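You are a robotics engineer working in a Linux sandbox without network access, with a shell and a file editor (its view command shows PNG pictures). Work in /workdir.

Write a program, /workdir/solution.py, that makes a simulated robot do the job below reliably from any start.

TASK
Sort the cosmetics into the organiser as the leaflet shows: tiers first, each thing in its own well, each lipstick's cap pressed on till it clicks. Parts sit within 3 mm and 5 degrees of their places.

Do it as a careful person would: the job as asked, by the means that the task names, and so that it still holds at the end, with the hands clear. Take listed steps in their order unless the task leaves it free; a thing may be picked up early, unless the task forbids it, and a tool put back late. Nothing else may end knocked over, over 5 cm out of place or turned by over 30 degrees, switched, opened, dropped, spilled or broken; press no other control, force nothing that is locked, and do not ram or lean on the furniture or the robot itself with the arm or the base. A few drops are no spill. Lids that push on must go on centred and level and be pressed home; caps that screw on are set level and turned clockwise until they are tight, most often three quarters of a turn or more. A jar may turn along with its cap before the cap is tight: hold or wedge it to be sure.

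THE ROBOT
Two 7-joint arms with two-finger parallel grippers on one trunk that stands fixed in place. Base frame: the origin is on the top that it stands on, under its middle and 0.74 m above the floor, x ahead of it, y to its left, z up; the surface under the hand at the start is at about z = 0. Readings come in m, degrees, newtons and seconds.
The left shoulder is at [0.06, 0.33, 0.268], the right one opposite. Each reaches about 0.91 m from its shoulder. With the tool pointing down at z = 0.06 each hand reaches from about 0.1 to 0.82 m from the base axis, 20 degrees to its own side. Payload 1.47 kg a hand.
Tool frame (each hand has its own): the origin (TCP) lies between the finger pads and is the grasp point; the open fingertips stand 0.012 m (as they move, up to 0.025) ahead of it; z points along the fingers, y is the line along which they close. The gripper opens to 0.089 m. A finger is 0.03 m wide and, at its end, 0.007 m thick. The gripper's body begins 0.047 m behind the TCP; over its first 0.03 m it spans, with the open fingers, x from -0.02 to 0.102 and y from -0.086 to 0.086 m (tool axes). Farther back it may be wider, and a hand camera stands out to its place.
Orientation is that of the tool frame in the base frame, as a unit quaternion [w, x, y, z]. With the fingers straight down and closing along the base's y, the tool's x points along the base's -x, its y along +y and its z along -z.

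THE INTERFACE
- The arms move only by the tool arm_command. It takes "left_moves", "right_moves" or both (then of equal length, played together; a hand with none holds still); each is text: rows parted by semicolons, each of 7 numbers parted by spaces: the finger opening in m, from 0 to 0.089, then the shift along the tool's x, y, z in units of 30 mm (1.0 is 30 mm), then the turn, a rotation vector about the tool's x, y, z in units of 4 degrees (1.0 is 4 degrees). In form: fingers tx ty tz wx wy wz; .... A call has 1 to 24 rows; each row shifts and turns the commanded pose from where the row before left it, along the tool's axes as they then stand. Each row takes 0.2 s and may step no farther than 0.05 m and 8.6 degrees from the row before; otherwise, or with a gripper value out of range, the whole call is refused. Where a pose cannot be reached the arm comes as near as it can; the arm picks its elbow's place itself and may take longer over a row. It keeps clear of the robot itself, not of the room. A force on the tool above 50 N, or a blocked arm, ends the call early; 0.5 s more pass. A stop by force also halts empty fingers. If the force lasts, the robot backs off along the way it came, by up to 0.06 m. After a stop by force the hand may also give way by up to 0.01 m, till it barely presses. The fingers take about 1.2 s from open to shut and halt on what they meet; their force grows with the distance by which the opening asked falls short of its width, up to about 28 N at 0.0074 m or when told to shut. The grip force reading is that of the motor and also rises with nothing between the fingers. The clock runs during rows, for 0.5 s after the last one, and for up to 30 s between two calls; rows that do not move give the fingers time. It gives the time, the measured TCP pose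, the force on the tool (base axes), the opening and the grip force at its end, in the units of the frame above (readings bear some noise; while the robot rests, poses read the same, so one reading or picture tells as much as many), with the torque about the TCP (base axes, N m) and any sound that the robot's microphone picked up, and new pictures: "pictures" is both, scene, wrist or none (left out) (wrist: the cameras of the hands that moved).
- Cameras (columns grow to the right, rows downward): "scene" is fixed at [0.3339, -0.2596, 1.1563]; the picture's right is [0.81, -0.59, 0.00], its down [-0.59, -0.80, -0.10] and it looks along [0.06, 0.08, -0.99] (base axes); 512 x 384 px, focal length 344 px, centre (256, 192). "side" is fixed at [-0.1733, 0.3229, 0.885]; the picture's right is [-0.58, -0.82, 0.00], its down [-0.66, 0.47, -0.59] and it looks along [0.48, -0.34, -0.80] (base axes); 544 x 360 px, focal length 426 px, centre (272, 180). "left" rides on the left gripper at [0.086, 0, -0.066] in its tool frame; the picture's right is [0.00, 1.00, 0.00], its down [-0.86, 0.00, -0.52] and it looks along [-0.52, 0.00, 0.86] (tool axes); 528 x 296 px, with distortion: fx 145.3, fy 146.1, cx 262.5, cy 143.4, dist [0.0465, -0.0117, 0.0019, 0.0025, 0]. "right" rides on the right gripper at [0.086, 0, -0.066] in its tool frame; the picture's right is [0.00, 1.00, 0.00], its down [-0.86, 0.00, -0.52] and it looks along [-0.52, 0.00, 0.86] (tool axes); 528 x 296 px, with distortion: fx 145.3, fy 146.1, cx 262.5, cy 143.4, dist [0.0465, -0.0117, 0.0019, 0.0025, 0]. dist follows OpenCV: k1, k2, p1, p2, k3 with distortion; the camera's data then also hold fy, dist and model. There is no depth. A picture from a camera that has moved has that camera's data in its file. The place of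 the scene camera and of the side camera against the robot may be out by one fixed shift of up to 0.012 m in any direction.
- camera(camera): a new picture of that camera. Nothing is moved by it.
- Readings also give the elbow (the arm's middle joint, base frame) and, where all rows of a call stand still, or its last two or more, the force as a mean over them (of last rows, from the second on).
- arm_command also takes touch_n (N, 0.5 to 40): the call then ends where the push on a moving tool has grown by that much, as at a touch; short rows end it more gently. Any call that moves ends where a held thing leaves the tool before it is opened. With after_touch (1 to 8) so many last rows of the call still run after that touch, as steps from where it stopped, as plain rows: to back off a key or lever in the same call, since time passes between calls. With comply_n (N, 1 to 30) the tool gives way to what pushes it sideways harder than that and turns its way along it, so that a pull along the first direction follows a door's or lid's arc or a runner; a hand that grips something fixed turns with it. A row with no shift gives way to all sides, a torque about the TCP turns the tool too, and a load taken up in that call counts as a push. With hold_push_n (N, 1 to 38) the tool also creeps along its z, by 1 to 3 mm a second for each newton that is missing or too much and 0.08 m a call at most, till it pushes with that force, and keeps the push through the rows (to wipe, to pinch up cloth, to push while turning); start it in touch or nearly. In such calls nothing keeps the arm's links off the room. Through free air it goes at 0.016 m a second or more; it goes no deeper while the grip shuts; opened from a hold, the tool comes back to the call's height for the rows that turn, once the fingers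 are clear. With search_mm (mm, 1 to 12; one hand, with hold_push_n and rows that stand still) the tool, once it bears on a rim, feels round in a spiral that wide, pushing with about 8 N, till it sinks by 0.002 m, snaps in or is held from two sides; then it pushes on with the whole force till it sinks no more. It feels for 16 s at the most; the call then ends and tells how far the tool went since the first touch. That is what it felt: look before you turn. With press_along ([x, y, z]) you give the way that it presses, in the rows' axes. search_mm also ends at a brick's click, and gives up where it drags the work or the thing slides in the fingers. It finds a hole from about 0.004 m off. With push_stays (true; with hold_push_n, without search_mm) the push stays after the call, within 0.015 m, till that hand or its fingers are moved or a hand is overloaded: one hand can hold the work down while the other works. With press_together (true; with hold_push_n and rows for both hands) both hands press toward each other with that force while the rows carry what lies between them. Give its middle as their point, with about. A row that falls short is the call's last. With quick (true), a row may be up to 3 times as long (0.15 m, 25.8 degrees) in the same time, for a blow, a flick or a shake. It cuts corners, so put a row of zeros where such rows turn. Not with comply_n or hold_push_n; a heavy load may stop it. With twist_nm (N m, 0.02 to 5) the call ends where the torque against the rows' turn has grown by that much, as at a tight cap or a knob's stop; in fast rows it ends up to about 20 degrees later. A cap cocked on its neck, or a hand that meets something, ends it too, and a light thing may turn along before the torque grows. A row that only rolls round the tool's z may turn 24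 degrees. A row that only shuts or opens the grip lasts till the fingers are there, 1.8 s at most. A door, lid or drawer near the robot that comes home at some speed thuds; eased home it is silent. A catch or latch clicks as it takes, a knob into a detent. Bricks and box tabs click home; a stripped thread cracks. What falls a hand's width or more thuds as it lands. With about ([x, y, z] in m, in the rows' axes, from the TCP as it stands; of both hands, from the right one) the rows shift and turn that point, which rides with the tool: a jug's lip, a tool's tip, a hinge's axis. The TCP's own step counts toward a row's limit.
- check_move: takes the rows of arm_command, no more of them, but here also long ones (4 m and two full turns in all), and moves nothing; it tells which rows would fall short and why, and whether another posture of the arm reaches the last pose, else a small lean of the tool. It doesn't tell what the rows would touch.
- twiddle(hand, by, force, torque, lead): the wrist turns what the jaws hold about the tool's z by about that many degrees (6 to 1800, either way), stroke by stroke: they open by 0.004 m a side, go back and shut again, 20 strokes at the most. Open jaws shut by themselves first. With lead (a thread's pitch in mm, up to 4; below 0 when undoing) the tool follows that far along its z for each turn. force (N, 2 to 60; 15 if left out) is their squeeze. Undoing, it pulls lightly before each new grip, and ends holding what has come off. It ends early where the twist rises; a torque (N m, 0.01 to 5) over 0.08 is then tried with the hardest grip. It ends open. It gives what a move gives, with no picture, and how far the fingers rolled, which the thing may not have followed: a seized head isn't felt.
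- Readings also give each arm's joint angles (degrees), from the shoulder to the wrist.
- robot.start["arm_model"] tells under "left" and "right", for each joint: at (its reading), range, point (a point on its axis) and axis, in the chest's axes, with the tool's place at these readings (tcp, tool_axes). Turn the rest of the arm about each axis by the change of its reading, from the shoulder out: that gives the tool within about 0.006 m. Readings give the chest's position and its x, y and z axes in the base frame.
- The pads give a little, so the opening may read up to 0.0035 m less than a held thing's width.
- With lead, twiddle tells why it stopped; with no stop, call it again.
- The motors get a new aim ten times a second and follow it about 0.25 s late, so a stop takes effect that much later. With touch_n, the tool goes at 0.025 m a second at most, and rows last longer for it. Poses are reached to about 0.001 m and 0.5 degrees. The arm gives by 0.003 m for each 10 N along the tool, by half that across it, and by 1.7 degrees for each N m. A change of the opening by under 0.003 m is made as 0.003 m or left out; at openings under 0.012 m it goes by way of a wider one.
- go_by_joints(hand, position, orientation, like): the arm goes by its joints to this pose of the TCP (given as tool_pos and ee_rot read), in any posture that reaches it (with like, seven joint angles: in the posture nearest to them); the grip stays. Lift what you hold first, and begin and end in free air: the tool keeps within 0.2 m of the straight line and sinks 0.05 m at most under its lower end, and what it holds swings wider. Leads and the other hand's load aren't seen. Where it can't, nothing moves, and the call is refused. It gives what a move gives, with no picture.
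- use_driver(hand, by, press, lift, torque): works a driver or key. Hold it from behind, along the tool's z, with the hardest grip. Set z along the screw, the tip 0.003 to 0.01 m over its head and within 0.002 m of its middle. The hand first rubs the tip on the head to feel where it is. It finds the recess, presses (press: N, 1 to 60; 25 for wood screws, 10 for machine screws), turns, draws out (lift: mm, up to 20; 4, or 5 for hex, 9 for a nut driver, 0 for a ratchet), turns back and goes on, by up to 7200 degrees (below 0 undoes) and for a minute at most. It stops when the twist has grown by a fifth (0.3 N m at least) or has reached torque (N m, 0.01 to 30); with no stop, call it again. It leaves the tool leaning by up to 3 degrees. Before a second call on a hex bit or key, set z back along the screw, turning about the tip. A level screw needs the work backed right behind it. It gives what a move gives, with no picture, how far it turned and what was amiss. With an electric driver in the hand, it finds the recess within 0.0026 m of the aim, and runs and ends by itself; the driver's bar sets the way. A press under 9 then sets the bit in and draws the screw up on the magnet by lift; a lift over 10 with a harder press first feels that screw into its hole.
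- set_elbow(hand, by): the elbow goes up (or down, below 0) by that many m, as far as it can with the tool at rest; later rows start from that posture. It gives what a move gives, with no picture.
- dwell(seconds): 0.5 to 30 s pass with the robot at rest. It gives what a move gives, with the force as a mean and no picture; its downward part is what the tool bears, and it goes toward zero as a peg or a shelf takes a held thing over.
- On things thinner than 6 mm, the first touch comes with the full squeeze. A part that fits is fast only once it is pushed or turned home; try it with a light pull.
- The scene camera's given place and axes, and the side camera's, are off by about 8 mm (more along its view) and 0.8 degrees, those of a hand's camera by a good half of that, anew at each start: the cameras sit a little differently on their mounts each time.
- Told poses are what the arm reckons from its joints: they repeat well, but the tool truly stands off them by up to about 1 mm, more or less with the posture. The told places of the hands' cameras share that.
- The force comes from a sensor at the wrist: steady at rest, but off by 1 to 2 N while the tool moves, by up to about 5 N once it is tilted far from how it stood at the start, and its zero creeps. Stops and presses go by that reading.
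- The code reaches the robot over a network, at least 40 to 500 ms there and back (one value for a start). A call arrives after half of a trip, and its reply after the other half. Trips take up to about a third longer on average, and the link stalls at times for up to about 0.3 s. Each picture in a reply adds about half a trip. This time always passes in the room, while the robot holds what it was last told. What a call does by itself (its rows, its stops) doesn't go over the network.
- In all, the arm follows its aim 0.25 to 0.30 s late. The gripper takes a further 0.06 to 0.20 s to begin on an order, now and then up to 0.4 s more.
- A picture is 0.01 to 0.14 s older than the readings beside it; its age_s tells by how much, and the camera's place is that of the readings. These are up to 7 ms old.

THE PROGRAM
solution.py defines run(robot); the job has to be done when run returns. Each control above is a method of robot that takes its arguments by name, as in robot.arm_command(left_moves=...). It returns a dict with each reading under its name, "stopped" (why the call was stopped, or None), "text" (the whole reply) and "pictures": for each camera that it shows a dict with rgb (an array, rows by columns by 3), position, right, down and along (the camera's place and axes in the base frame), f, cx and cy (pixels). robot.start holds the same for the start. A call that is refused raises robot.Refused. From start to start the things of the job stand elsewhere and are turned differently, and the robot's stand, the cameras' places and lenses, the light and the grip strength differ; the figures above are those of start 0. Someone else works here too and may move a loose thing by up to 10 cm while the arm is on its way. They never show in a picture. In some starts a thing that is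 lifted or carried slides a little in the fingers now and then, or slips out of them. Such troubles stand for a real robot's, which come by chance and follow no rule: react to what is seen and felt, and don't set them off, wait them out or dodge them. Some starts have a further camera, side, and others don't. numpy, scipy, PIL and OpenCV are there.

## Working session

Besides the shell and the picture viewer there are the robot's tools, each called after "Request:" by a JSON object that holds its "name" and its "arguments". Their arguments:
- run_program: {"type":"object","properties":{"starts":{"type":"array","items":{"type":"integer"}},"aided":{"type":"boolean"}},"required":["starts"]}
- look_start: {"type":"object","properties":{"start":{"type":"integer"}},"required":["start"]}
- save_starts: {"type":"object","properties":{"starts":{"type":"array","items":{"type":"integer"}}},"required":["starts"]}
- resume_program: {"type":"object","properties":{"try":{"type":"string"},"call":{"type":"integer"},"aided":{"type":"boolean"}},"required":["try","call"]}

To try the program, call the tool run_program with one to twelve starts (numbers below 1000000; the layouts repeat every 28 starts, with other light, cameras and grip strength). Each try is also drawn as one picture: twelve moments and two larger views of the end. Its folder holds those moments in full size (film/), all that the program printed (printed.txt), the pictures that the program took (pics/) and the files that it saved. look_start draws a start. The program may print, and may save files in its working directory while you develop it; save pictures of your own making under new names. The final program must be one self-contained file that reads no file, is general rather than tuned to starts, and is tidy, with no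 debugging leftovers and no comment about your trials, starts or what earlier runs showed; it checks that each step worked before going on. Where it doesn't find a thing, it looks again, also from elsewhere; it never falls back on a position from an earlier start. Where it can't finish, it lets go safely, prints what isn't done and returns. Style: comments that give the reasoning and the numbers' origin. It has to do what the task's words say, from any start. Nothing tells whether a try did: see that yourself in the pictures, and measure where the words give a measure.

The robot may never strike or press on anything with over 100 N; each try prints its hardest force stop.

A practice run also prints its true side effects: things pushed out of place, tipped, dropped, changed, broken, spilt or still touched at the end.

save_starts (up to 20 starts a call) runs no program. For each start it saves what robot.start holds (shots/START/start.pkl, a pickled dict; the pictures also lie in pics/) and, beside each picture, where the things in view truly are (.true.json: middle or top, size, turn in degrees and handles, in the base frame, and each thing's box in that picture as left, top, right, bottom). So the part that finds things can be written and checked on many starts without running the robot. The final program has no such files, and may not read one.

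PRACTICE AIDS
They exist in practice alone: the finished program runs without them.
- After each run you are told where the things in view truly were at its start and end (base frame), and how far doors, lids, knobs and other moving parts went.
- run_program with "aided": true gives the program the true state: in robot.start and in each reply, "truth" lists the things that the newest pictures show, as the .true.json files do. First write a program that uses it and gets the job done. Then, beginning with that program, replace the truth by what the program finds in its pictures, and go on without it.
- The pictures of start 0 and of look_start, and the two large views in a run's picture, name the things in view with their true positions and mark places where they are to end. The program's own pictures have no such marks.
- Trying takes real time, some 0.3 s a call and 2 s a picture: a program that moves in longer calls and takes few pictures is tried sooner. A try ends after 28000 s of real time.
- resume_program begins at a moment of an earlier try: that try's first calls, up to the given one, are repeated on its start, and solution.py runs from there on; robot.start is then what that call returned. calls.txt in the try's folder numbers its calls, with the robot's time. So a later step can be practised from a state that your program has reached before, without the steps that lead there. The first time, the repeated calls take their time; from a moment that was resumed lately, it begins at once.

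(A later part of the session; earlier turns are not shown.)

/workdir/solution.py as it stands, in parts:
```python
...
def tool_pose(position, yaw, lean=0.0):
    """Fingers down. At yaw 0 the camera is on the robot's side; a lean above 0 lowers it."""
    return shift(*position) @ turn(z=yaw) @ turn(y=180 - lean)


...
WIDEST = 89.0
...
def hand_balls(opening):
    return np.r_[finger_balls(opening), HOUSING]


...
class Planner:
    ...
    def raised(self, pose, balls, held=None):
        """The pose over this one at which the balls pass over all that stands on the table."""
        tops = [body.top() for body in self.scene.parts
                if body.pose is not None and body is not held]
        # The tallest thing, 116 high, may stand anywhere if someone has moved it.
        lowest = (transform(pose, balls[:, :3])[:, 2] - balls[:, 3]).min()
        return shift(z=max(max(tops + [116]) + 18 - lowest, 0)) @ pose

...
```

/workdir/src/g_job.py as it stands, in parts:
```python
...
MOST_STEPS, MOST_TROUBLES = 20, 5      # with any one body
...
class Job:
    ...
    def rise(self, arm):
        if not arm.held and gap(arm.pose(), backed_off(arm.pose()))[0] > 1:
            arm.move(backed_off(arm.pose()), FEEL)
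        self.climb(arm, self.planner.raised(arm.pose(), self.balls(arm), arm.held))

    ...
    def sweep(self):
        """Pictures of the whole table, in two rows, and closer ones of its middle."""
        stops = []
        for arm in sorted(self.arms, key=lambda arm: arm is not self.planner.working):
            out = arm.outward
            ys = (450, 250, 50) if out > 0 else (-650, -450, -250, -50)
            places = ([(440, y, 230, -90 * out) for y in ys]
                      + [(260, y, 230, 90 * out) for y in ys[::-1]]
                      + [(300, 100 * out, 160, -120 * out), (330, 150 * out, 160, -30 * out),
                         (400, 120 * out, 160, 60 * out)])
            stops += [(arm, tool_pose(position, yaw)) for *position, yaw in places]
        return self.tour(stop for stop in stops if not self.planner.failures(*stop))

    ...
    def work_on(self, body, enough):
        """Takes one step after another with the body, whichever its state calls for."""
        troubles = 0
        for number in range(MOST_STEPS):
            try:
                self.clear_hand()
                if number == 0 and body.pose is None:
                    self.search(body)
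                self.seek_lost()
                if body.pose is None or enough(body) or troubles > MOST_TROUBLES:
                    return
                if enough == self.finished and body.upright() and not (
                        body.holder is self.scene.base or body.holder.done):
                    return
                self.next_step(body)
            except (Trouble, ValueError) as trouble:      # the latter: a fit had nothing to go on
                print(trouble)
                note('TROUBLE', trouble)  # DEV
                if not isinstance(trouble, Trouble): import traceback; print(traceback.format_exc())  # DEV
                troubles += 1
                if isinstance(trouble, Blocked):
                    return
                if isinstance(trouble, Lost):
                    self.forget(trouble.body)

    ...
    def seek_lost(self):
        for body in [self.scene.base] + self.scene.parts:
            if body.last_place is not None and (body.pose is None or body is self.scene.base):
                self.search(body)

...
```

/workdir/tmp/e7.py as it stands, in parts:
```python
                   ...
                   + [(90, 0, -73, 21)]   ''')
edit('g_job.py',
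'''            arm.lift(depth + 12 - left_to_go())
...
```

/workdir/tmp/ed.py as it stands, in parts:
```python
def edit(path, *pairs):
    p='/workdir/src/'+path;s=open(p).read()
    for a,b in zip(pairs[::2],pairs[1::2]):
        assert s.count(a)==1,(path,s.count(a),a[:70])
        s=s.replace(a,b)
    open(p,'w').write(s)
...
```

```bash
cd /workdir && cat src/f_plan.py
```

```text
# ---------------------------------------------------------------------------------------------
# Choosing how to hold a thing
# ---------------------------------------------------------------------------------------------

PAD_LENGTH, PAD_HALF_WIDTH = 36.0, 15.5
LEAST_PLAY, MOST_PLAY = 2.5, 6.0     # between an open finger and the thing
LEAN = 35.0      # a lying thing is taken 55 off the upright, and stood up at 35 the other way


class Hold:
    """A way to hold a body, given by the pose of the fingertips in the body's frame."""

    def __init__(self, body, tips, cost=0.0):
        points = transform(inverse(tips), body.shape.skin)
        points = abs(points[points[:, 2] < 2])
        on_pads = (points[:, 0] < PAD_HALF_WIDTH) & (points[:, 2] < PAD_LENGTH)
        self.width = 2 * np.max(points[on_pads, 1], initial=0)
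        self.span = 2 * np.max(points[:, 1], initial=0)      # what the open fingers have to pass
        self.tool, self.cost = tips @ shift(z=-fingertip(self.width)), cost


def upright_holds(body, leans=(0, -18, 18)):
    """From above. A lean gets the wrist away from the shoulder, or the hand from a tall thing."""
    shape, frame = body.shape, np.eye(4)
    if not shape.round:         # a tier is taken by its top 11, which stands over its neighbour's
        places = [((x, 0, shape.height - 11), abs(x) / 15) for x in (0, -30, 30, -60, 60)]
    elif body.pose[2, 2] < 0:
        places, frame = [((0, 0, shape.height - 20), 0)], upside_down(shape)
    else:
        heights = TIP_HEIGHTS.get(body.name) or TIP_HEIGHTS[body.name.split()[-1]]
        places = [((0, 0, z), 1.5 * rank) for rank, z in enumerate(heights)]
    yaws = range(0, 360, 180 if spins(body, np.eye(4)) else 15)
    return [Hold(body, frame @ shift(z=PAD_HALF_WIDTH * np.sin(np.radians(abs(lean))))
                 @ tool_pose(place, yaw, lean), cost + abs(lean) / 6)
            for lean in leans for place, cost in places for yaw in yaws]


def unrolled(pose):
    """The turn about a lying body's own axis that points its x down."""
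    return turn(z=heading(-pose[2, :2]))


def across_holds(body):
    """Across a lying body, or else by its ends; the tips stay 3 over the floor if it lies level.

    Beside a wall the pads take a short thing off their middle, though they still cover its axis.
    """
    height, holds = body.shape.height, []
    level = lying(body.shape) @ unrolled(lying(body.shape)) @ inverse(unrolled(body.pose))
    places = [(height / 2, 0, 0), (height / 4, 0, 0)]
    if height < 60:
        places[1:] = [(z, 0, 0) for z in (3, height - 3)]
        places += [(height / 2, 90, aside) for aside in sorted(range(-10, 12, 2), key=abs)]
    for (z, yaw, aside), back, lean in itertools.product(places, (0, 180), (0, -25, 25, -45)):
        x, y, z = transform(level, np.array([0, 0, z]))
        slant = np.sin(np.radians(lean))
        tips = tool_pose((x, y, 0), yaw + back, lean) @ shift(x=aside - 10 * slant)
        tips[2, 3] = max(z - 12, 3) + PAD_HALF_WIDTH * abs(slant)
        cost = yaw / 45 + (abs(x) + abs(aside)) / 8 + abs(lean) / 8
        holds.append(Hold(body, inverse(level) @ tips, cost))
    return holds


def rolling_holds(body):
    """By the uppermost 11 of a tier on its side or its top, and by how much it is rolled."""
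    roll = 90 * round(np.degrees(np.arctan2(*body.pose[2, 1:3])) / 90)
    tall = 2 * body.shape.half[1] if roll % 180 else body.shape.height
    middle = shift(z=body.shape.height / 2) @ turn(x=-roll)
    return [Hold(body, middle @ tool_pose((x, 0, tall / 2 - 11), yaw), abs(x) / 15)
            for x in (0, -30, 30, -60, 60) for yaw in (0, 180)], roll


def leaning_hold(body, frame):
    """Slanting, from the end that the frame's z points to; its x is down when the body lies.

    The tips' lower corners stay 3 over the floor both when it lies and when it stands.
    """
    rise = 15.5 - (lying(body.shape) @ shift(z=19))[2, 3]
    return Hold(body, frame @ tool_pose((-max(rise, 0), 0, 19), 0, LEAN))


def backed_off(tool):
    """Fingers that are tipped sideways come and go along their length, or they would hook."""
    return tool @ shift(z=-25 * (abs(tool[2, 1]) > 0.1))


def hand_balls(opening):
    return np.r_[finger_balls(opening), HOUSING]


def loaded_balls(body, grip, width):
    hull = transform(grip, body.shape.hull)
    return np.r_[hand_balls(width), np.c_[hull, np.zeros(len(hull))]]


class Planner:
    """Weighs tool poses by the room round the hand and by how well the arm reaches them."""

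    def __init__(self, scene, arms):
        self.scene, self.arms = scene, arms
        self.working = arms[0]       # the other arm waits out of the way
        self.tried = []              # arms and tool poses that have come to nothing

    def room(self, poses, balls, ignored):
        """The least distance from the balls, at any of the poses, to anything on the table."""
        points = transform_all(np.array(poses), balls[:, :3]).reshape(-1, 3)
        radii, least = np.tile(balls[:, 3], len(poses)), 99.0
        for body in self.scene.known():
            if body not in ignored:
                away = np.linalg.norm(points - body.centre(), axis=1)
                near = away < body.shape.reach + radii + 20
                least = np.min(body.distance(points[near]) - radii[near], initial=least)
        return least

    def wall_room(self, poses, balls):
        """The same for the wall, and for the table's sides, which are out of sight beyond 930."""
        x, y, _ = transform_all(np.array(poses), balls[:, :3]).transpose(2, 0, 1)
        return (np.minimum(self.scene.wall - 10 - x, 930 - abs(y)) - balls[:, 3]).min()

    def free_room(self, poses, balls, held=None):
        """The least of all. Tall things of unknown shape are taken to be as high as the leaflet."""
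        points = transform_all(np.array(poses), balls[:, :3]).reshape(-1, 3)
        tall = np.maximum(on_map(self.scene.tall_room, points), points[:, 2] - 270)
        return min(self.room(poses, balls, (held,)), self.wall_room(poses, balls),
                   (tall - np.tile(balls[:, 3], len(poses))).min())

    def failures(self, arm, tool):
        return sum(other is arm and np.less(gap(pose, tool), (8, 20)).all()
                   for other, pose in self.tried)

    def raised(self, pose, balls, held=None):
        """The pose over this one at which the balls pass over all that stands on the table."""
        tops = [body.top() for body in self.scene.parts
                if body.pose is not None and body is not held]
        # The tallest thing, 116 high, may stand anywhere if someone has moved it.
        lowest = (transform(pose, balls[:, :3])[:, 2] - balls[:, 3]).min()
        return shift(z=max(max(tops + [116]) + 18 - lowest, 0)) @ pose

    def route(self, arm, goal, balls):
        """The poses of a way high over the table to over the goal: a plain arc if that has room,
        else one that is drawn in or out or goes higher."""
        ends = [self.raised(pose, balls, arm.held) for pose in (arm.pose(), goal)]
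        enough = min(self.free_room(ends, balls, arm.held), 12) - 2
        best, most = None, -np.inf
        detours = itertools.product(range(0, 200, 40), (0, 70, -70, 140, -140, 220))
        for extra, pull in sorted(detours, key=lambda detour: np.abs(detour).sum()):
            start, end = (shift(z=extra) @ pose for pose in ends)
            joints = arm.posture(end)
            if joints is not None:
                path = [start] + arm.arc(start, end, joints, pull)
                room = self.free_room(path, balls, arm.held)
                if room > most and (not pull or arm.posture(path[len(path) // 2]) is not None):
                    best, most = path, room
                    chosen = extra, pull  # DEV
            if most > enough:
                break
        if (most < min(enough, 0) - 30       # by so much the robot's own shapes are too large
                or self.wall_room(best, balls) < min(self.wall_room(ends, balls), 0) - 10):
            raise Trouble("the %s arm has no way there" % arm.side)
        note('travel', arm.side, best[-1][:3, 3], tool_yaw(best[-1]), 'room', most, chosen)  # DEV
        return best

    def finger_room(self, tool, body, hold, under):
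        """The room for the hand, opened as little as will do, on its way down to this pose."""
        opening = hold.span + 2 * LEAST_PLAY
        balls = hand_balls(opening)
        balls[:-len(HOUSING), 2] += 0.5 * (fingertip(hold.width) - fingertip(opening))
        # The tips work 2 or 3 over the floor on purpose, so what is under them isn't counted.
        return self.room([shift(z=z) @ tool for z in (4, 25, 50, 80, 120)], balls, (body, under))

    def opening(self, tool, body, hold, under=None):
        """Shares the room evenly between the inside and the outside of the fingers."""
        play = (self.finger_room(tool, body, hold, under) + LEAST_PLAY) / 2
        return hold.span + 2 * np.clip(play, LEAST_PLAY, MOST_PLAY)

    def stance(self, arm, tool, body, hold, under=None):
        """The cost of working on the body at this tool pose, coming down from above."""
        loaded = loaded_balls(body, inverse(hold.tool), hold.width)
        housing, radii = transform(tool, HOUSING[:, :3]), HOUSING[:, 3]
        if (np.linalg.norm(tool[:2, 3] - arm.shoulder[:2]) > 860
                or self.wall_room([tool], loaded) < 0 or hold.span + 2 * LEAST_PLAY > WIDEST
                or (housing[:, 2] - radii).min() < 8):
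            return np.inf
        room, closed = self.finger_room(tool, body, hold, under), finger_balls(hold.width)
        # Nothing else, such as a tray's rim, may come between the fingers as they close.
        if (room < 1.2 or self.room([shift(z=1.5) @ tool], closed, (body, under)) < -1.2
                or (transform(tool, closed[:, :3])[:, 2] - closed[:, 3]).min() < 0):
            return np.inf
        low = arm.posture(tool)
        high = None if low is None else arm.posture(self.raised(tool, loaded, body))
        if high is None:
            return np.inf
        foot = (tool @ inverse(hold.tool))[:3, 3] + [0, 0, 20]
        sight = np.linspace(foot, transform(tool, CAMERA[:3, 3]), 16)
        hidden = self.room([np.eye(4)], np.c_[sight, np.full(16, 6)], (body, under)) < 0
        spare = np.minimum(np.minimum(low, high) - arm.limits[:, 0],
                           arm.limits[:, 1] - np.maximum(low, high))
        stretch = np.maximum(0, [75, 35] - np.minimum(low, high)[[3, 5]]).sum()
        # The robot keeps the wrist about 140 from the other arm's shoulder, and the camera 95.
        wrist, camera = (np.linalg.norm((tool @ part)[:2, 3] - arm.shoulder[:2] * [1, -1])
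                         for part in (WRIST, CAMERA))
        crowding = max(0, 230 - wrist) / 3 + max(0, 120 - camera) ** 2 / 6
        unknown = (on_map(self.scene.tall_room, housing) < radii).any()
        return (max(0, 10 - room) ** 2 / 8 + 1.5 * hidden + abs(low[[2, 4]]).sum() / 60
                + np.maximum(0, 25 - spare).sum() / 10 + (stretch + crowding) / 5
                + 6 * unknown + 3 * self.failures(arm, tool))

    def best_stance(self, pose, body, hold):
        return min(self.stance(arm, pose @ hold.tool, body, hold) for arm in self.arms)

    def choose(self, body, holds, goals, arms=None, under=None, in_hand=False):
        """The cheapest arm, hold and goal, and their cost. Goals come as (pose, cost)."""
        costs, best, least = {}, None, np.inf

        def stance(arm, pose, hold, under):
            key = arm, round(hold.span), (np.round(pose @ hold.tool, 1) + 0.0).tobytes()
            if key not in costs:
                costs[key] = self.stance(arm, pose @ hold.tool, body, hold, under)
            return costs[key]

        goals = sorted(goals, key=lambda goal: goal[1])
        for hold, arm in itertools.product(holds, arms or self.arms):
            cost = hold.cost + (arm is not self.working)
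            if cost < least and not in_hand:
                cost += stance(arm, body.pose, hold, None)
            for goal, extra in goals:
                if cost + extra >= least:
                    break
                total = cost + extra + stance(arm, goal, hold, under)
                if total < least:
                    best, least = (arm, hold, goal), total
        return best, least

    def homeward(self, body):
        """Into its place, with the label to the front if the fingers have room for that."""
        turns = [0] if not body.shape.round else range(0, 360, 180 if body.shape.crimp else 15)
        goals = [(body.home() @ turn(z=yaw), 4.0 * (yaw > 0 and body not in self.scene.caps))
                 for yaw in turns]
        return self.choose(body, upright_holds(body), goals, under=body.holder)

    def spots(self, body, count):
        """For each arm, the best free spots with their cost: roomy, handy and near the base."""
        spots, room = self.scene.free_spots(body)
        chosen = []
        for arm in self.arms:
            reach = np.linalg.norm(spots[:, :2] - arm.shoulder[:2], axis=1)
            costs = (np.maximum(0, 110 - room) / 10 + np.maximum(0, abs(reach - 450) - 150) / 20
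                     + np.linalg.norm(spots - self.scene.base.centre(), axis=1) / 150)
            for _ in range(count):
                if costs.min(initial=np.inf) < np.inf:
                    chosen.append((spots[costs.argmin()], costs.min()))
                    costs[np.linalg.norm(spots - chosen[-1][0], axis=1) < 100] = np.inf
        return chosen

    def resting_poses(self, body, rest, count=4, step=30):
        """Poses on the free spots at which the body itself has room, with their cost."""
        skin = np.c_[body.shape.hull, np.zeros(len(body.shape.hull))]
        goals = [(shift(*spot) @ turn(z=yaw) @ rest, cost) for spot, cost in self.spots(body, count)
                 for yaw in range(0, 360, step)]
        return [goal for goal in goals if self.room([goal[0]], skin, (body,)) > 20
                and nearest(transform(goal[0], body.shape.hull), self.scene.clutter).min() > 20]

    def relay(self, body):
        """To a spot from where it can be taken home, by the other arm or with another hold."""
        place, goals = body.pose, []
        # A round thing's turn doesn't alter the way home, so that is reckoned once a spot.
        step, yaws = (360, range(0, 360, 30)) if body.shape.round else (45, [0])
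        for body.pose, cost in self.resting_poses(body, np.eye(4), 3, step):
            cost += self.homeward(body)[1]
            goals += [(body.pose @ turn(z=yaw), cost) for yaw in yaws]
        body.pose = place
        return self.choose(body, upright_holds(body), goals)[0]

    def laying(self, body, holds, roll):
        """Lays the body where the leaning hand can get at its top; roll's x is to point down."""
        rest, hold = lying(body.shape), leaning_hold(body, roll)
        goals = [(goal, cost + self.best_stance(goal, body, hold))
                 for goal, cost in self.resting_poses(body, rest @ unrolled(rest) @ inverse(roll))]
        return self.choose(body, holds, goals)

    def righting(self, body):
        """The next move toward standing: upside down it is laid over, lying it is stood up. What
        sticks in a well, or leans where the fingers can't get low, is lifted out by its top."""
        shape, up = body.shape, body.pose[2, 2]
        if up < -0.9:
            rolls = [turn(z=yaw) for yaw in range(0, 360, 180 if shape.crimp else 30)]
            holds = [leaning_hold(body, roll @ upside_down(shape)) for roll in rolls]
            k = np.argmin([self.best_stance(body.pose, body, hold) for hold in holds])
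            plan = self.laying(body, [holds[k]], rolls[k])[0]
        else:
            roll = unrolled(body.pose)
            goals = self.resting_poses(body, np.eye(4))
            plan, cost = self.choose(body, [leaning_hold(body, roll)], goals)
            if cost > 12:
                plan = self.laying(body, across_holds(body), roll)[0] or plan
        if plan is None and abs(up) > 0.3:
            goals = self.resting_poses(body, (standing if up > 0 else upside_down)(shape), 2, 60)
            plan = self.choose(body, upright_holds(body, (0, -20, 20, -45, 45)), goals)[0]
        return plan

    def rolling(self, body):
        """A tier is tipped over its lower edge, 12 past its balance, and then comes down on the
        next face by itself."""
        holds, roll = rolling_holds(body)
        wide, tall = np.ptp(transform(turn(x=roll), body.shape.hull), axis=0)[1:]
        tipped = np.degrees(np.arctan2(wide, tall)) + 12
        rest = grounded(body.shape, turn(x=roll - np.sign(roll) * tipped))
        hand = hand_balls(wide + 2 * MOST_PLAY)
        lowest = (transform(rest @ holds[0].tool, hand[:, :3])[:, 2] - hand[:, 3]).min()
        goals = self.resting_poses(body, shift(z=max(10 - lowest, 0)) @ rest)
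        return self.choose(body, holds, goals)[0]

    def drawing(self, body):
        """Where a finger has no room beside a fallen thing, the shut fingertips draw it clear by
        its top. Gives the arm, the tool's pose on it, the tool's stroke and the thing's own.

        Sideways a round thing rolls, half as far as the tips go, and must stay under them. By a
        higher rim that allows only a short stroke, which is worth what the next one will gain.
        Out of a lane between two walls it slides lengthwise.
        """
        shape = body.shape
        if shape.round and abs(body.pose[2, 2]) > 0.3:
            return None
        holds = across_holds(body) if shape.round else rolling_holds(body)[0]

        def best_room(move):
            tools = [move @ body.pose @ hold.tool for hold in holds]
            return min(max(self.finger_room(tool, body, hold, None)
                           for tool, hold in zip(tools, holds)), MOST_PLAY)

        skin = transform(body.pose, shape.skin)
        spot = transform(body.pose, np.array([0, 0, shape.height * (0.35 if shape.round else 0.5)]))
        spot[2] = skin[np.linalg.norm((skin - spot)[:, :2], axis=1) < 16, 2].max()
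        flanks = np.c_[skin, 0 * skin[:, 0]][skin[:, 2] > skin[:, 2].min() + 5]
        leeway = min(self.room([np.eye(4)], flanks, (body,)) - 2, 1)
        along = heading(body.pose[:3, 2 if shape.round else 0])
        ways = list(itertools.product((90, -90), (3, 5, 8, 13, 19), [shape.round]))
        ways += list(itertools.product((0, 180), (40, 80, 120), [False])) * shape.round
        best, most = None, best_room(np.eye(4)) + 3
        for bearing, far, rolls in ways:
            way = turn(z=along + bearing)[:3, 0]
            strokes = [shift(*way * part) for part in np.linspace(0, far * (1 + rolls), 7)]
            if self.room(strokes, flanks, (body,)) < leeway:
                continue
            gain = max(best_room(shift(*way * end)) - (end - far) / 6 - far / 60
                       for end in (far, max(far, 24)))
            for arm, back, aside in itertools.product(self.arms, (0, 180), (0, 4, -4)):
                tips = tool_pose(spot + way * (13 - far) * rolls, along + bearing + back)
                tips = tips @ shift(y=aside)
                over = shift(z=body.top() + 3 - spot[2]) @ tips
                tools = [stroke @ tips @ shift(z=-fingertip(0)) for stroke in strokes]
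                if gain > most and self.room(tools, hand_balls(0), (body,)) > 1:
                    empty = Hold(body, inverse(body.pose) @ over)
                    if all(self.stance(arm, tool, body, empty) < 30 for tool in tools[::6]):
                        best, most = (arm, tools[0], strokes[-1], shift(*way * far)), gain
        return best

    def hindrances(self, body):
        """The things that must come out of their wells again before the fingers get at the body.
        The nearest ones are thought away, and then back one by one for as long as a way stays."""
        def free():
            if body.upright():
                goals = self.resting_poses(body, np.eye(4), 1, 90)
                return self.choose(body, upright_holds(body), goals)[0]
            return self.righting(body) or self.drawing(body)

        capped = [cap.holder for cap in self.scene.caps if cap.done]
        near = sorted((other for other in self.scene.cosmetics
                       if other.done and other not in capped and body.shape.round),
                      key=lambda other: -np.linalg.norm((other.centre() - body.centre())[:2]))[-9:]
        poses, needed = [other.pose for other in near], []
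        for other in near:
            other.pose = None
        if near and free():
            for other, pose in zip(near, poses):
                other.pose = pose
                if not free():
                    other.pose = None
                    needed.append(other)
        for other, pose in zip(near, poses):
            other.pose = pose
        return needed

    def camera_bearing(self):
        return heading(self.working.pose()[:3, 0])

    def vantage(self, point, bearing, slope, distances, target=None):
        """An arm and a tool pose whose camera looks down on the point from this bearing."""
        arms, balls = sorted(self.arms, key=lambda arm: arm is not self.working), hand_balls(WIDEST)
        for distance, arm, swing, aside in itertools.product(
                distances, arms, (0, 20, -20), (0, 60, -60)):
            eye = point + distance * (turn(z=bearing + swing) @ turn(y=-slope))[:3, 0]
            tool = tool_pose(eye, bearing + swing + aside + 180) @ shift(*-CAMERA[:3, 3])
            sight = np.c_[np.linspace(point, eye, 24)[2:], np.full(22, 4)]
            if (self.free_room([shift(z=z) @ tool for z in (0, 40, 80)], balls) > 8
                    and not self.failures(arm, tool)
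                    and (target is None or self.room([np.eye(4)], sight, (target,)) > 0)
                    and arm.posture(tool) is not None
                    and arm.posture(self.raised(tool, balls)) is not None):
                return arm, tool
        return None
```

```bash
cd /workdir/tmp && cat ed.py && python3 - <<'E'
from ed import *
edit('g_job.py',
'''            stops += [(arm, tool_pose(position, yaw)) for *position, yaw in places]
''',
'''            stops += [(arm, self.planner.raised(tool_pose(position, yaw), hand_balls(WIDEST)))
                      for *position, yaw in places]
''',
'''                self.seek_lost()
                if body.pose is None or enough(body) or troubles > MOST_TROUBLES:
''',
'''                self.seek_lost()
                self.rise(self.planner.working)      # a close look leaves the fingers among things
                if body.pose is None or enough(body) or troubles > MOST_TROUBLES:
''')
E
cd /workdir && diff src_034/g_job.py src/g_job.py; python3 build.py final && awk 'length>100' solution.py; grep -n "DEV\|note(" solution.py; wc -l solution.py; python3 -c "import solution"; python3 -m pyflakes solution.py 2>&1 | head
```

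```text
def edit(path, *pairs):
    p='/workdir/src/'+path;s=open(p).read()
    for a,b in zip(pairs[::2],pairs[1::2]):
        assert s.count(a)==1,(path,s.count(a),a[:70])
        s=s.replace(a,b)
    open(p,'w').write(s)
def between(path,start,end,new):
    p='/workdir/src/'+path;s=open(p).read()
    assert s.count(start)==1,(path,start)
    i=s.index(start);j=s.index(end,i+1) if end else len(s)
    open(p,'w').write(s[:i]+new+s[j:])
113c113,114
<             stops += [(arm, tool_pose(position, yaw)) for *position, yaw in places]
---
>             stops += [(arm, self.planner.raised(tool_pose(position, yaw), hand_balls(WIDEST)))
>                       for *position, yaw in places]
464a466,475
>     def make_room(self, body):
>         """Takes out one of the things that hem the body in, the tallest first, till later."""
>         for other in sorted(self.planner.hindrances(body), key=Body.top, reverse=True):
>             plan = self.planner.relay(other)
>             if plan:
>                 other.done = False
>                 self.shift_over(other, plan)
>                 return
>         raise Blocked("the fingers can't get at the %s" % body.name)
> 
468c479,480
<             raise Blocked("the fingers can't get at the %s" % body.name)
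---
>             self.make_room(body)
>             return
484c496
<         self.confirm(arm.look(), body, np.linalg.norm(move[:3, 3]) + 2)
---
>         self.confirm(arm.look(), body, min(np.linalg.norm(move[:3, 3]), 19) + 2)
564,566c576,580
<                 placeless = enough == self.finished and not (
<                     body.holder is self.scene.base or body.holder.done)
<                 if body.pose is None or placeless or enough(body) or troubles > MOST_TROUBLES:
---
>                 self.rise(self.planner.working)      # a close look leaves the fingers among things
>                 if body.pose is None or enough(body) or troubles > MOST_TROUBLES:
>                     return
>                 if enough == self.finished and body.upright() and not (
>                         body.holder is self.scene.base or body.holder.done):
632c646,647
<             self.work_through(scene.caps, self.finished)
---
>             # What has made room for a fallen cap goes back after it.
>             self.work_through(scene.caps + scene.cosmetics, self.finished)
2498 lines
2498 solution.py
python3.13: No module named pyflakes
```

```bash
cd /workdir && cat src/d_arm.py && ls runs | tail -40
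```

```text
# ---------------------------------------------------------------------------------------------
# Arms
# ---------------------------------------------------------------------------------------------

ROW_SHIFT, ROW_TURN, ROWS_PER_CALL = 30.0, 4.0, 24    # the units and the limit of arm_command
MOST_TURN = 7.5                                        # a row may turn by 8.6
SPARE = np.array([15, 8, 15, 4, 15, 8, 15])            # kept free at the ends of each joint's range
SWIFT, EASY, FEEL, CREEP = 30, 12, 4, 1.5              # row lengths; a row takes 0.2 s
PARKED = np.array([-145, 45, 107, 95, -43, 99, 40.0])  # the upper arm leans back and outward
WRIST = shift(z=-250)
TOUCH = 5.0                                            # the force reads 2 N off while moving


class Arm:
    """One arm: its kinematics, its camera's calibration and what its hand holds."""

    def __init__(self, robot, side):
        self.robot, self.side = robot, side
        self.outward = 1 if side == "left" else -1
        self.reply = robot.start
        model = robot.start["arm_model"][side]
        chest = make_pose(np.multiply(robot.start["chest position"], 1000),
                          np.transpose(robot.start["chest axes"]))
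        self.zero, self.limits = np.array(model["at"]), np.array(model["range"])
        self.pivots = transform(chest, np.multiply(model["point"], 1000))
        self.axes = unit(np.array(model["axis"]) @ chest[:3, :3].T)
        self.tool = chest @ make_pose(np.multiply(model["tcp"], 1000),
                                      np.transpose(model["tool_axes"]))
        self.shoulder = self.pivots[0]
        self.opening = WIDEST
        self.mount, self.tint = CAMERA, np.ones(3)    # the camera's pose on the tool, its gains
        self.doubt = 9                                # pixels by which the mount may be out
        self.held, self.grip = None, None    # the body in the hand and its pose in the tool frame
        self.held_width = self.taken_from = None
        self.clicks = 0                      # how many snaps the microphone has heard

    def pose(self):
        w, x, y, z = self.reply[self.side + "_ee_rot"]
        return make_pose(np.multiply(self.reply[self.side + "_tool_pos"], 1000),
                         Rotation.from_quat([x, y, z, w]).as_matrix())

    def width(self):
        return 1000 * self.reply[self.side + "_gripper_width"]

    def joints(self):
        return np.array(self.reply[self.side + "_joint angles"])

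    def forward(self, joints):
        """The tool's pose, and each joint's pivot and axis, at these joint angles."""
        pose, pivots, axes = np.eye(4), [], []
        for pivot, axis, angle in zip(self.pivots, self.axes, joints - self.zero):
            pivots.append(transform(pose, pivot))
            axes.append(pose[:3, :3] @ axis)
            pose = pose @ shift(*pivot) @ turn(*(axis * angle)) @ shift(*-pivot)
        return pose @ self.tool, np.array(pivots), np.array(axes)

    def azimuth(self, pose):
        return heading((pose @ WRIST)[:3, 3] - self.shoulder)

    def posture(self, goal, last_joint=0.0):
        """Joint angles for a tool pose, or None where it is out of reach.

        The elbow is kept high, clear of all that stands on the table. It swings out only as far
        as it takes to keep the last joint, within half a turn of last_joint, off its stops.
        """
        joints = np.array([self.azimuth(goal) * self.axes[0, 2], -10, 0, 130, 0, 60, 0.0])
        pose, _, axes = self.forward(joints)
        roll = heading((inverse(pose) @ goal)[:3, 0]) * (axes[6] @ pose[:3, 2])
        joints[6] = np.clip(last_joint + wrap(roll - last_joint), -160, 160)
        for _ in range(30):
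            pose, pivots, axes = self.forward(joints)
            miss = np.r_[goal[:3, 3] - pose[:3, 3], 5 * rotation_vector(goal @ inverse(pose))]
            slopes = np.r_[np.radians(np.cross(axes, pose[:3, 3] - pivots)).T, 5 * axes.T]
            excess = joints - np.clip(joints, self.limits[:, 0] + SPARE, self.limits[:, 1] - SPARE)
            pull = np.array([0, 0, 0.004, 0, 0.002, 0, 0]) + 0.05 * (excess != 0)
            away = np.where(excess != 0, excess, joints)
            step = np.linalg.lstsq(np.r_[slopes, np.diag(pull), 0.003 * np.eye(7)],
                                   np.r_[miss, -pull * away, np.zeros(7)], rcond=None)[0]
            joints = np.clip(joints + step * min(1, 20 / (abs(step).max() + 1e-9)),
                             self.limits[:, 0] + 3, self.limits[:, 1] - 3)
            if abs(step).max() < 0.3:
                break
        distance, angle = gap(self.forward(joints)[0], goal)
        bent = joints[3] > 50 and joints[5] > 15      # a straight elbow or wrist loses its way
        return joints if distance < 0.5 and angle < 0.2 and bent else None

    @staticmethod
    def line(start, goal, step):
        """Poses along a straight line, a row apart; the start is left out."""
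        way, spin = goal[:3, 3] - start[:3, 3], rotation_vector(inverse(start) @ goal)
        count = int(max(np.linalg.norm(way) / step, np.linalg.norm(spin) / MOST_TURN)) + 1
        return [shift(*way * part) @ start @ turn(*spin * part)
                for part in np.arange(1, count + 1) / count]

    def arc(self, start, goal, joints, pull):
        """Poses that swing the wrist round the shoulder, rolled as the last joint allows.

        Halfway the wrist is drawn in by pull, though to no nearer than 260. A hand that leans far
        comes upright to roll, or it might get into line with the forearm, where the wrist flips.
        """
        def polar(pose):
            return np.array([np.linalg.norm((pose @ WRIST)[:2, 3] - self.shoulder[:2]),
                             self.azimuth(pose), pose[2, 3], tool_yaw(pose)])

        def pose_at(part):
            radius, azimuth, z, _ = first + part * change
            radius -= min(max(radius - 260, 0), pull * np.sin(np.pi * part) ** 0.7)
            yaw = first[3] + change[3] * np.clip((part - begin) / (1 - end - begin), 0, 1)
            shares = [1 - 4 * part, 4 * part - 3] if begin or end else [1 - part, part]
            pose = tool_pose((0, 0, z), yaw) @ turn(*np.clip(shares, 0, 1) @ leans)
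            x, y = self.shoulder[:2] + radius * turn(z=azimuth)[:2, 0] - (pose @ WRIST)[:2, 3]
            return shift(x, y) @ pose

        first, change = polar(start), polar(goal) - polar(start)
        leans = np.array([rotation_vector(inverse(tool_pose((0, 0, 0), tool_yaw(pose))) @ pose)
                          for pose in (start, goal)])
        begin, end = 0.25 * (np.linalg.norm(leans, axis=1) > 20)
        roll = (joints[6] - self.joints()[6]) * (self.axes[6] @ self.tool[:3, 2])
        change[3] = change[1] - roll + wrap(change[3] - change[1] + roll)
        fine, poses = [pose_at(part) for part in np.arange(1, 200) / 200] + [goal], [start]
        for pose, following in zip(fine, fine[1:]):
            if np.greater(gap(poses[-1], following), (SWIFT, MOST_TURN)).any():
                poses.append(pose)
        return poses[1:] + [goal]

    def rows(self, steps):
        return {self.side + "_moves": ";".join(" ".join("%.5f" % value for value in (
            self.opening / 1000, *step[:3, 3] / ROW_SHIFT, *rotation_vector(step) / ROW_TURN))
            for step in steps)}

    def call(self, control, **arguments):
        try:
            return getattr(self.robot, control)(**arguments)
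        except self.robot.Refused as refusal:
            raise Refusal("the %s arm refuses: %s" % (self.side, refusal)) from refusal

    def reaches(self, *goals):
        """Whether the robot expects to get there in lines, from the posture that it has."""
        steps = [inverse(a) @ b for a, b in zip((self.pose(), *goals), goals)]
        return "short" not in self.call("check_move", **self.rows(steps))["text"]

    def send(self, steps, **options):
        """One call, of steps in the tool's own frame. Returns why it was stopped, or None."""
        self.hear(self.call("arm_command", **self.rows(steps), **options))
        return self.reply["stopped"]

    def hear(self, reply):
        self.reply = reply
        self.clicks += any(word in str(reply.get("heard")) for word in ("snap", "click"))
        if self.held:
            body = self.held
            body.pose = self.pose() @ self.grip
            if "left the tool" in str(reply["stopped"]) or self.width() < 0.4 * self.held_width:
                self.held = None
                self.fingers(self.held_width + 6)      # it may have landed between them
                raise Lost("the %s has slipped out of the fingers" % body.name, body)

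    def follow(self, poses, **options):
        """Steps are reckoned from the measured pose, which takes out the arm's slack."""
        for first in range(0, len(poses), ROWS_PER_CALL):
            part = [self.pose()] + poses[first:first + ROWS_PER_CALL]
            distance, angle = gap(*part[:2])
            if distance > 49 or angle > 8.5:
                return "it fell short"
            if self.send([inverse(a) @ b for a, b in zip(part, part[1:])], **options):
                return self.reply["stopped"]
        return None

    def move(self, goal, step, **options):
        return self.follow(self.line(self.pose(), goal, step), **options)

    def feel(self, goal, step=FEEL):
        """Moves gently. Tells whether the hand met something on the way."""
        return bool(self.move(goal, step, touch_n=TOUCH))

    def lift(self, height):
        self.move(shift(z=height) @ self.pose(), EASY)

    def swing(self, poses):
        """Follows an arc in stages of 30 degrees round the shoulder.

        The arm picks its elbow's place itself and lets it lag in a swing, till it hangs low or
        gets stuck at a joint's stop. So the elbow is brought after, stage by stage.
        """
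        azimuths = [self.azimuth(pose) for pose in poses]
        stages = abs(np.subtract(azimuths, azimuths[0])) // 30
        for stage in np.unique(stages):
            stopped = self.follow([poses[k] for k in np.nonzero(stages == stage)[0]])
            if stopped:
                return stopped
            self.mend_posture(20)
        return None

    def mend_posture(self, tolerance):
        joints = self.posture(self.pose(), self.joints()[6])
        if joints is not None and abs(joints - self.joints())[2] > tolerance:
            before = self.joints()  # DEV
            self.change_posture(joints)
            note('  elbow', before[[0, 1, 2, 6]], joints[[0, 1, 2, 6]], self.joints()[[0, 1, 2, 6]])  # DEV

    def change_posture(self, joints):
        """Swings the elbow, the tool at rest. That only makes room, so a refusal is let pass."""
        x, y, z, w = Rotation.from_matrix(self.pose()[:3, :3]).as_quat().tolist()
        with contextlib.suppress(Refusal):
            self.hear(self.call("go_by_joints", hand=self.side, like=joints.tolist(),
                                position=list(self.reply[self.side + "_tool_pos"]),
                                orientation=[w, x, y, z]))

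    def align(self, goal):
        for _ in range(3):
            distance, angle = gap(self.pose(), goal)
            if distance < 0.3 and angle < 0.17 or self.feel(goal):
                break

    def stay(self, rows, **options):
        return self.send([np.eye(4)] * rows, **options)

    def push_down(self, rows, force, **options):
        """Straight down, however the tool leans."""
        self.stay(rows, hold_push_n=force, press_along=(-self.pose()[2, :3]).tolist(), **options)

    def fingers(self, opening):
        """A row that only works the grip lasts till the fingers are there."""
        if abs(min(opening, WIDEST) - self.opening) > 0.5:
            self.opening = min(opening, WIDEST)
            self.stay(3)

    def look(self):
        self.stay(1, pictures="wrist")
        return View(self)

028_start61
029_start47
029_start57
029_start58
029_start61
030_start100
030_start101
030_start102
030_start103
030_start104
030_start105
030_start106
030_start107
030_start108
030_start109
030_start110
030_start111
031_start112
031_start113
031_start114
031_start115
031_start116
031_start117
031_start118
031_start119
031_start120
031_start121
032_start120
033_start120
034_start122
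034_start123
034_start124
034_start125
034_start126
034_start127
034_start137
034_start142
034_start143
034_start148
035_start122
```

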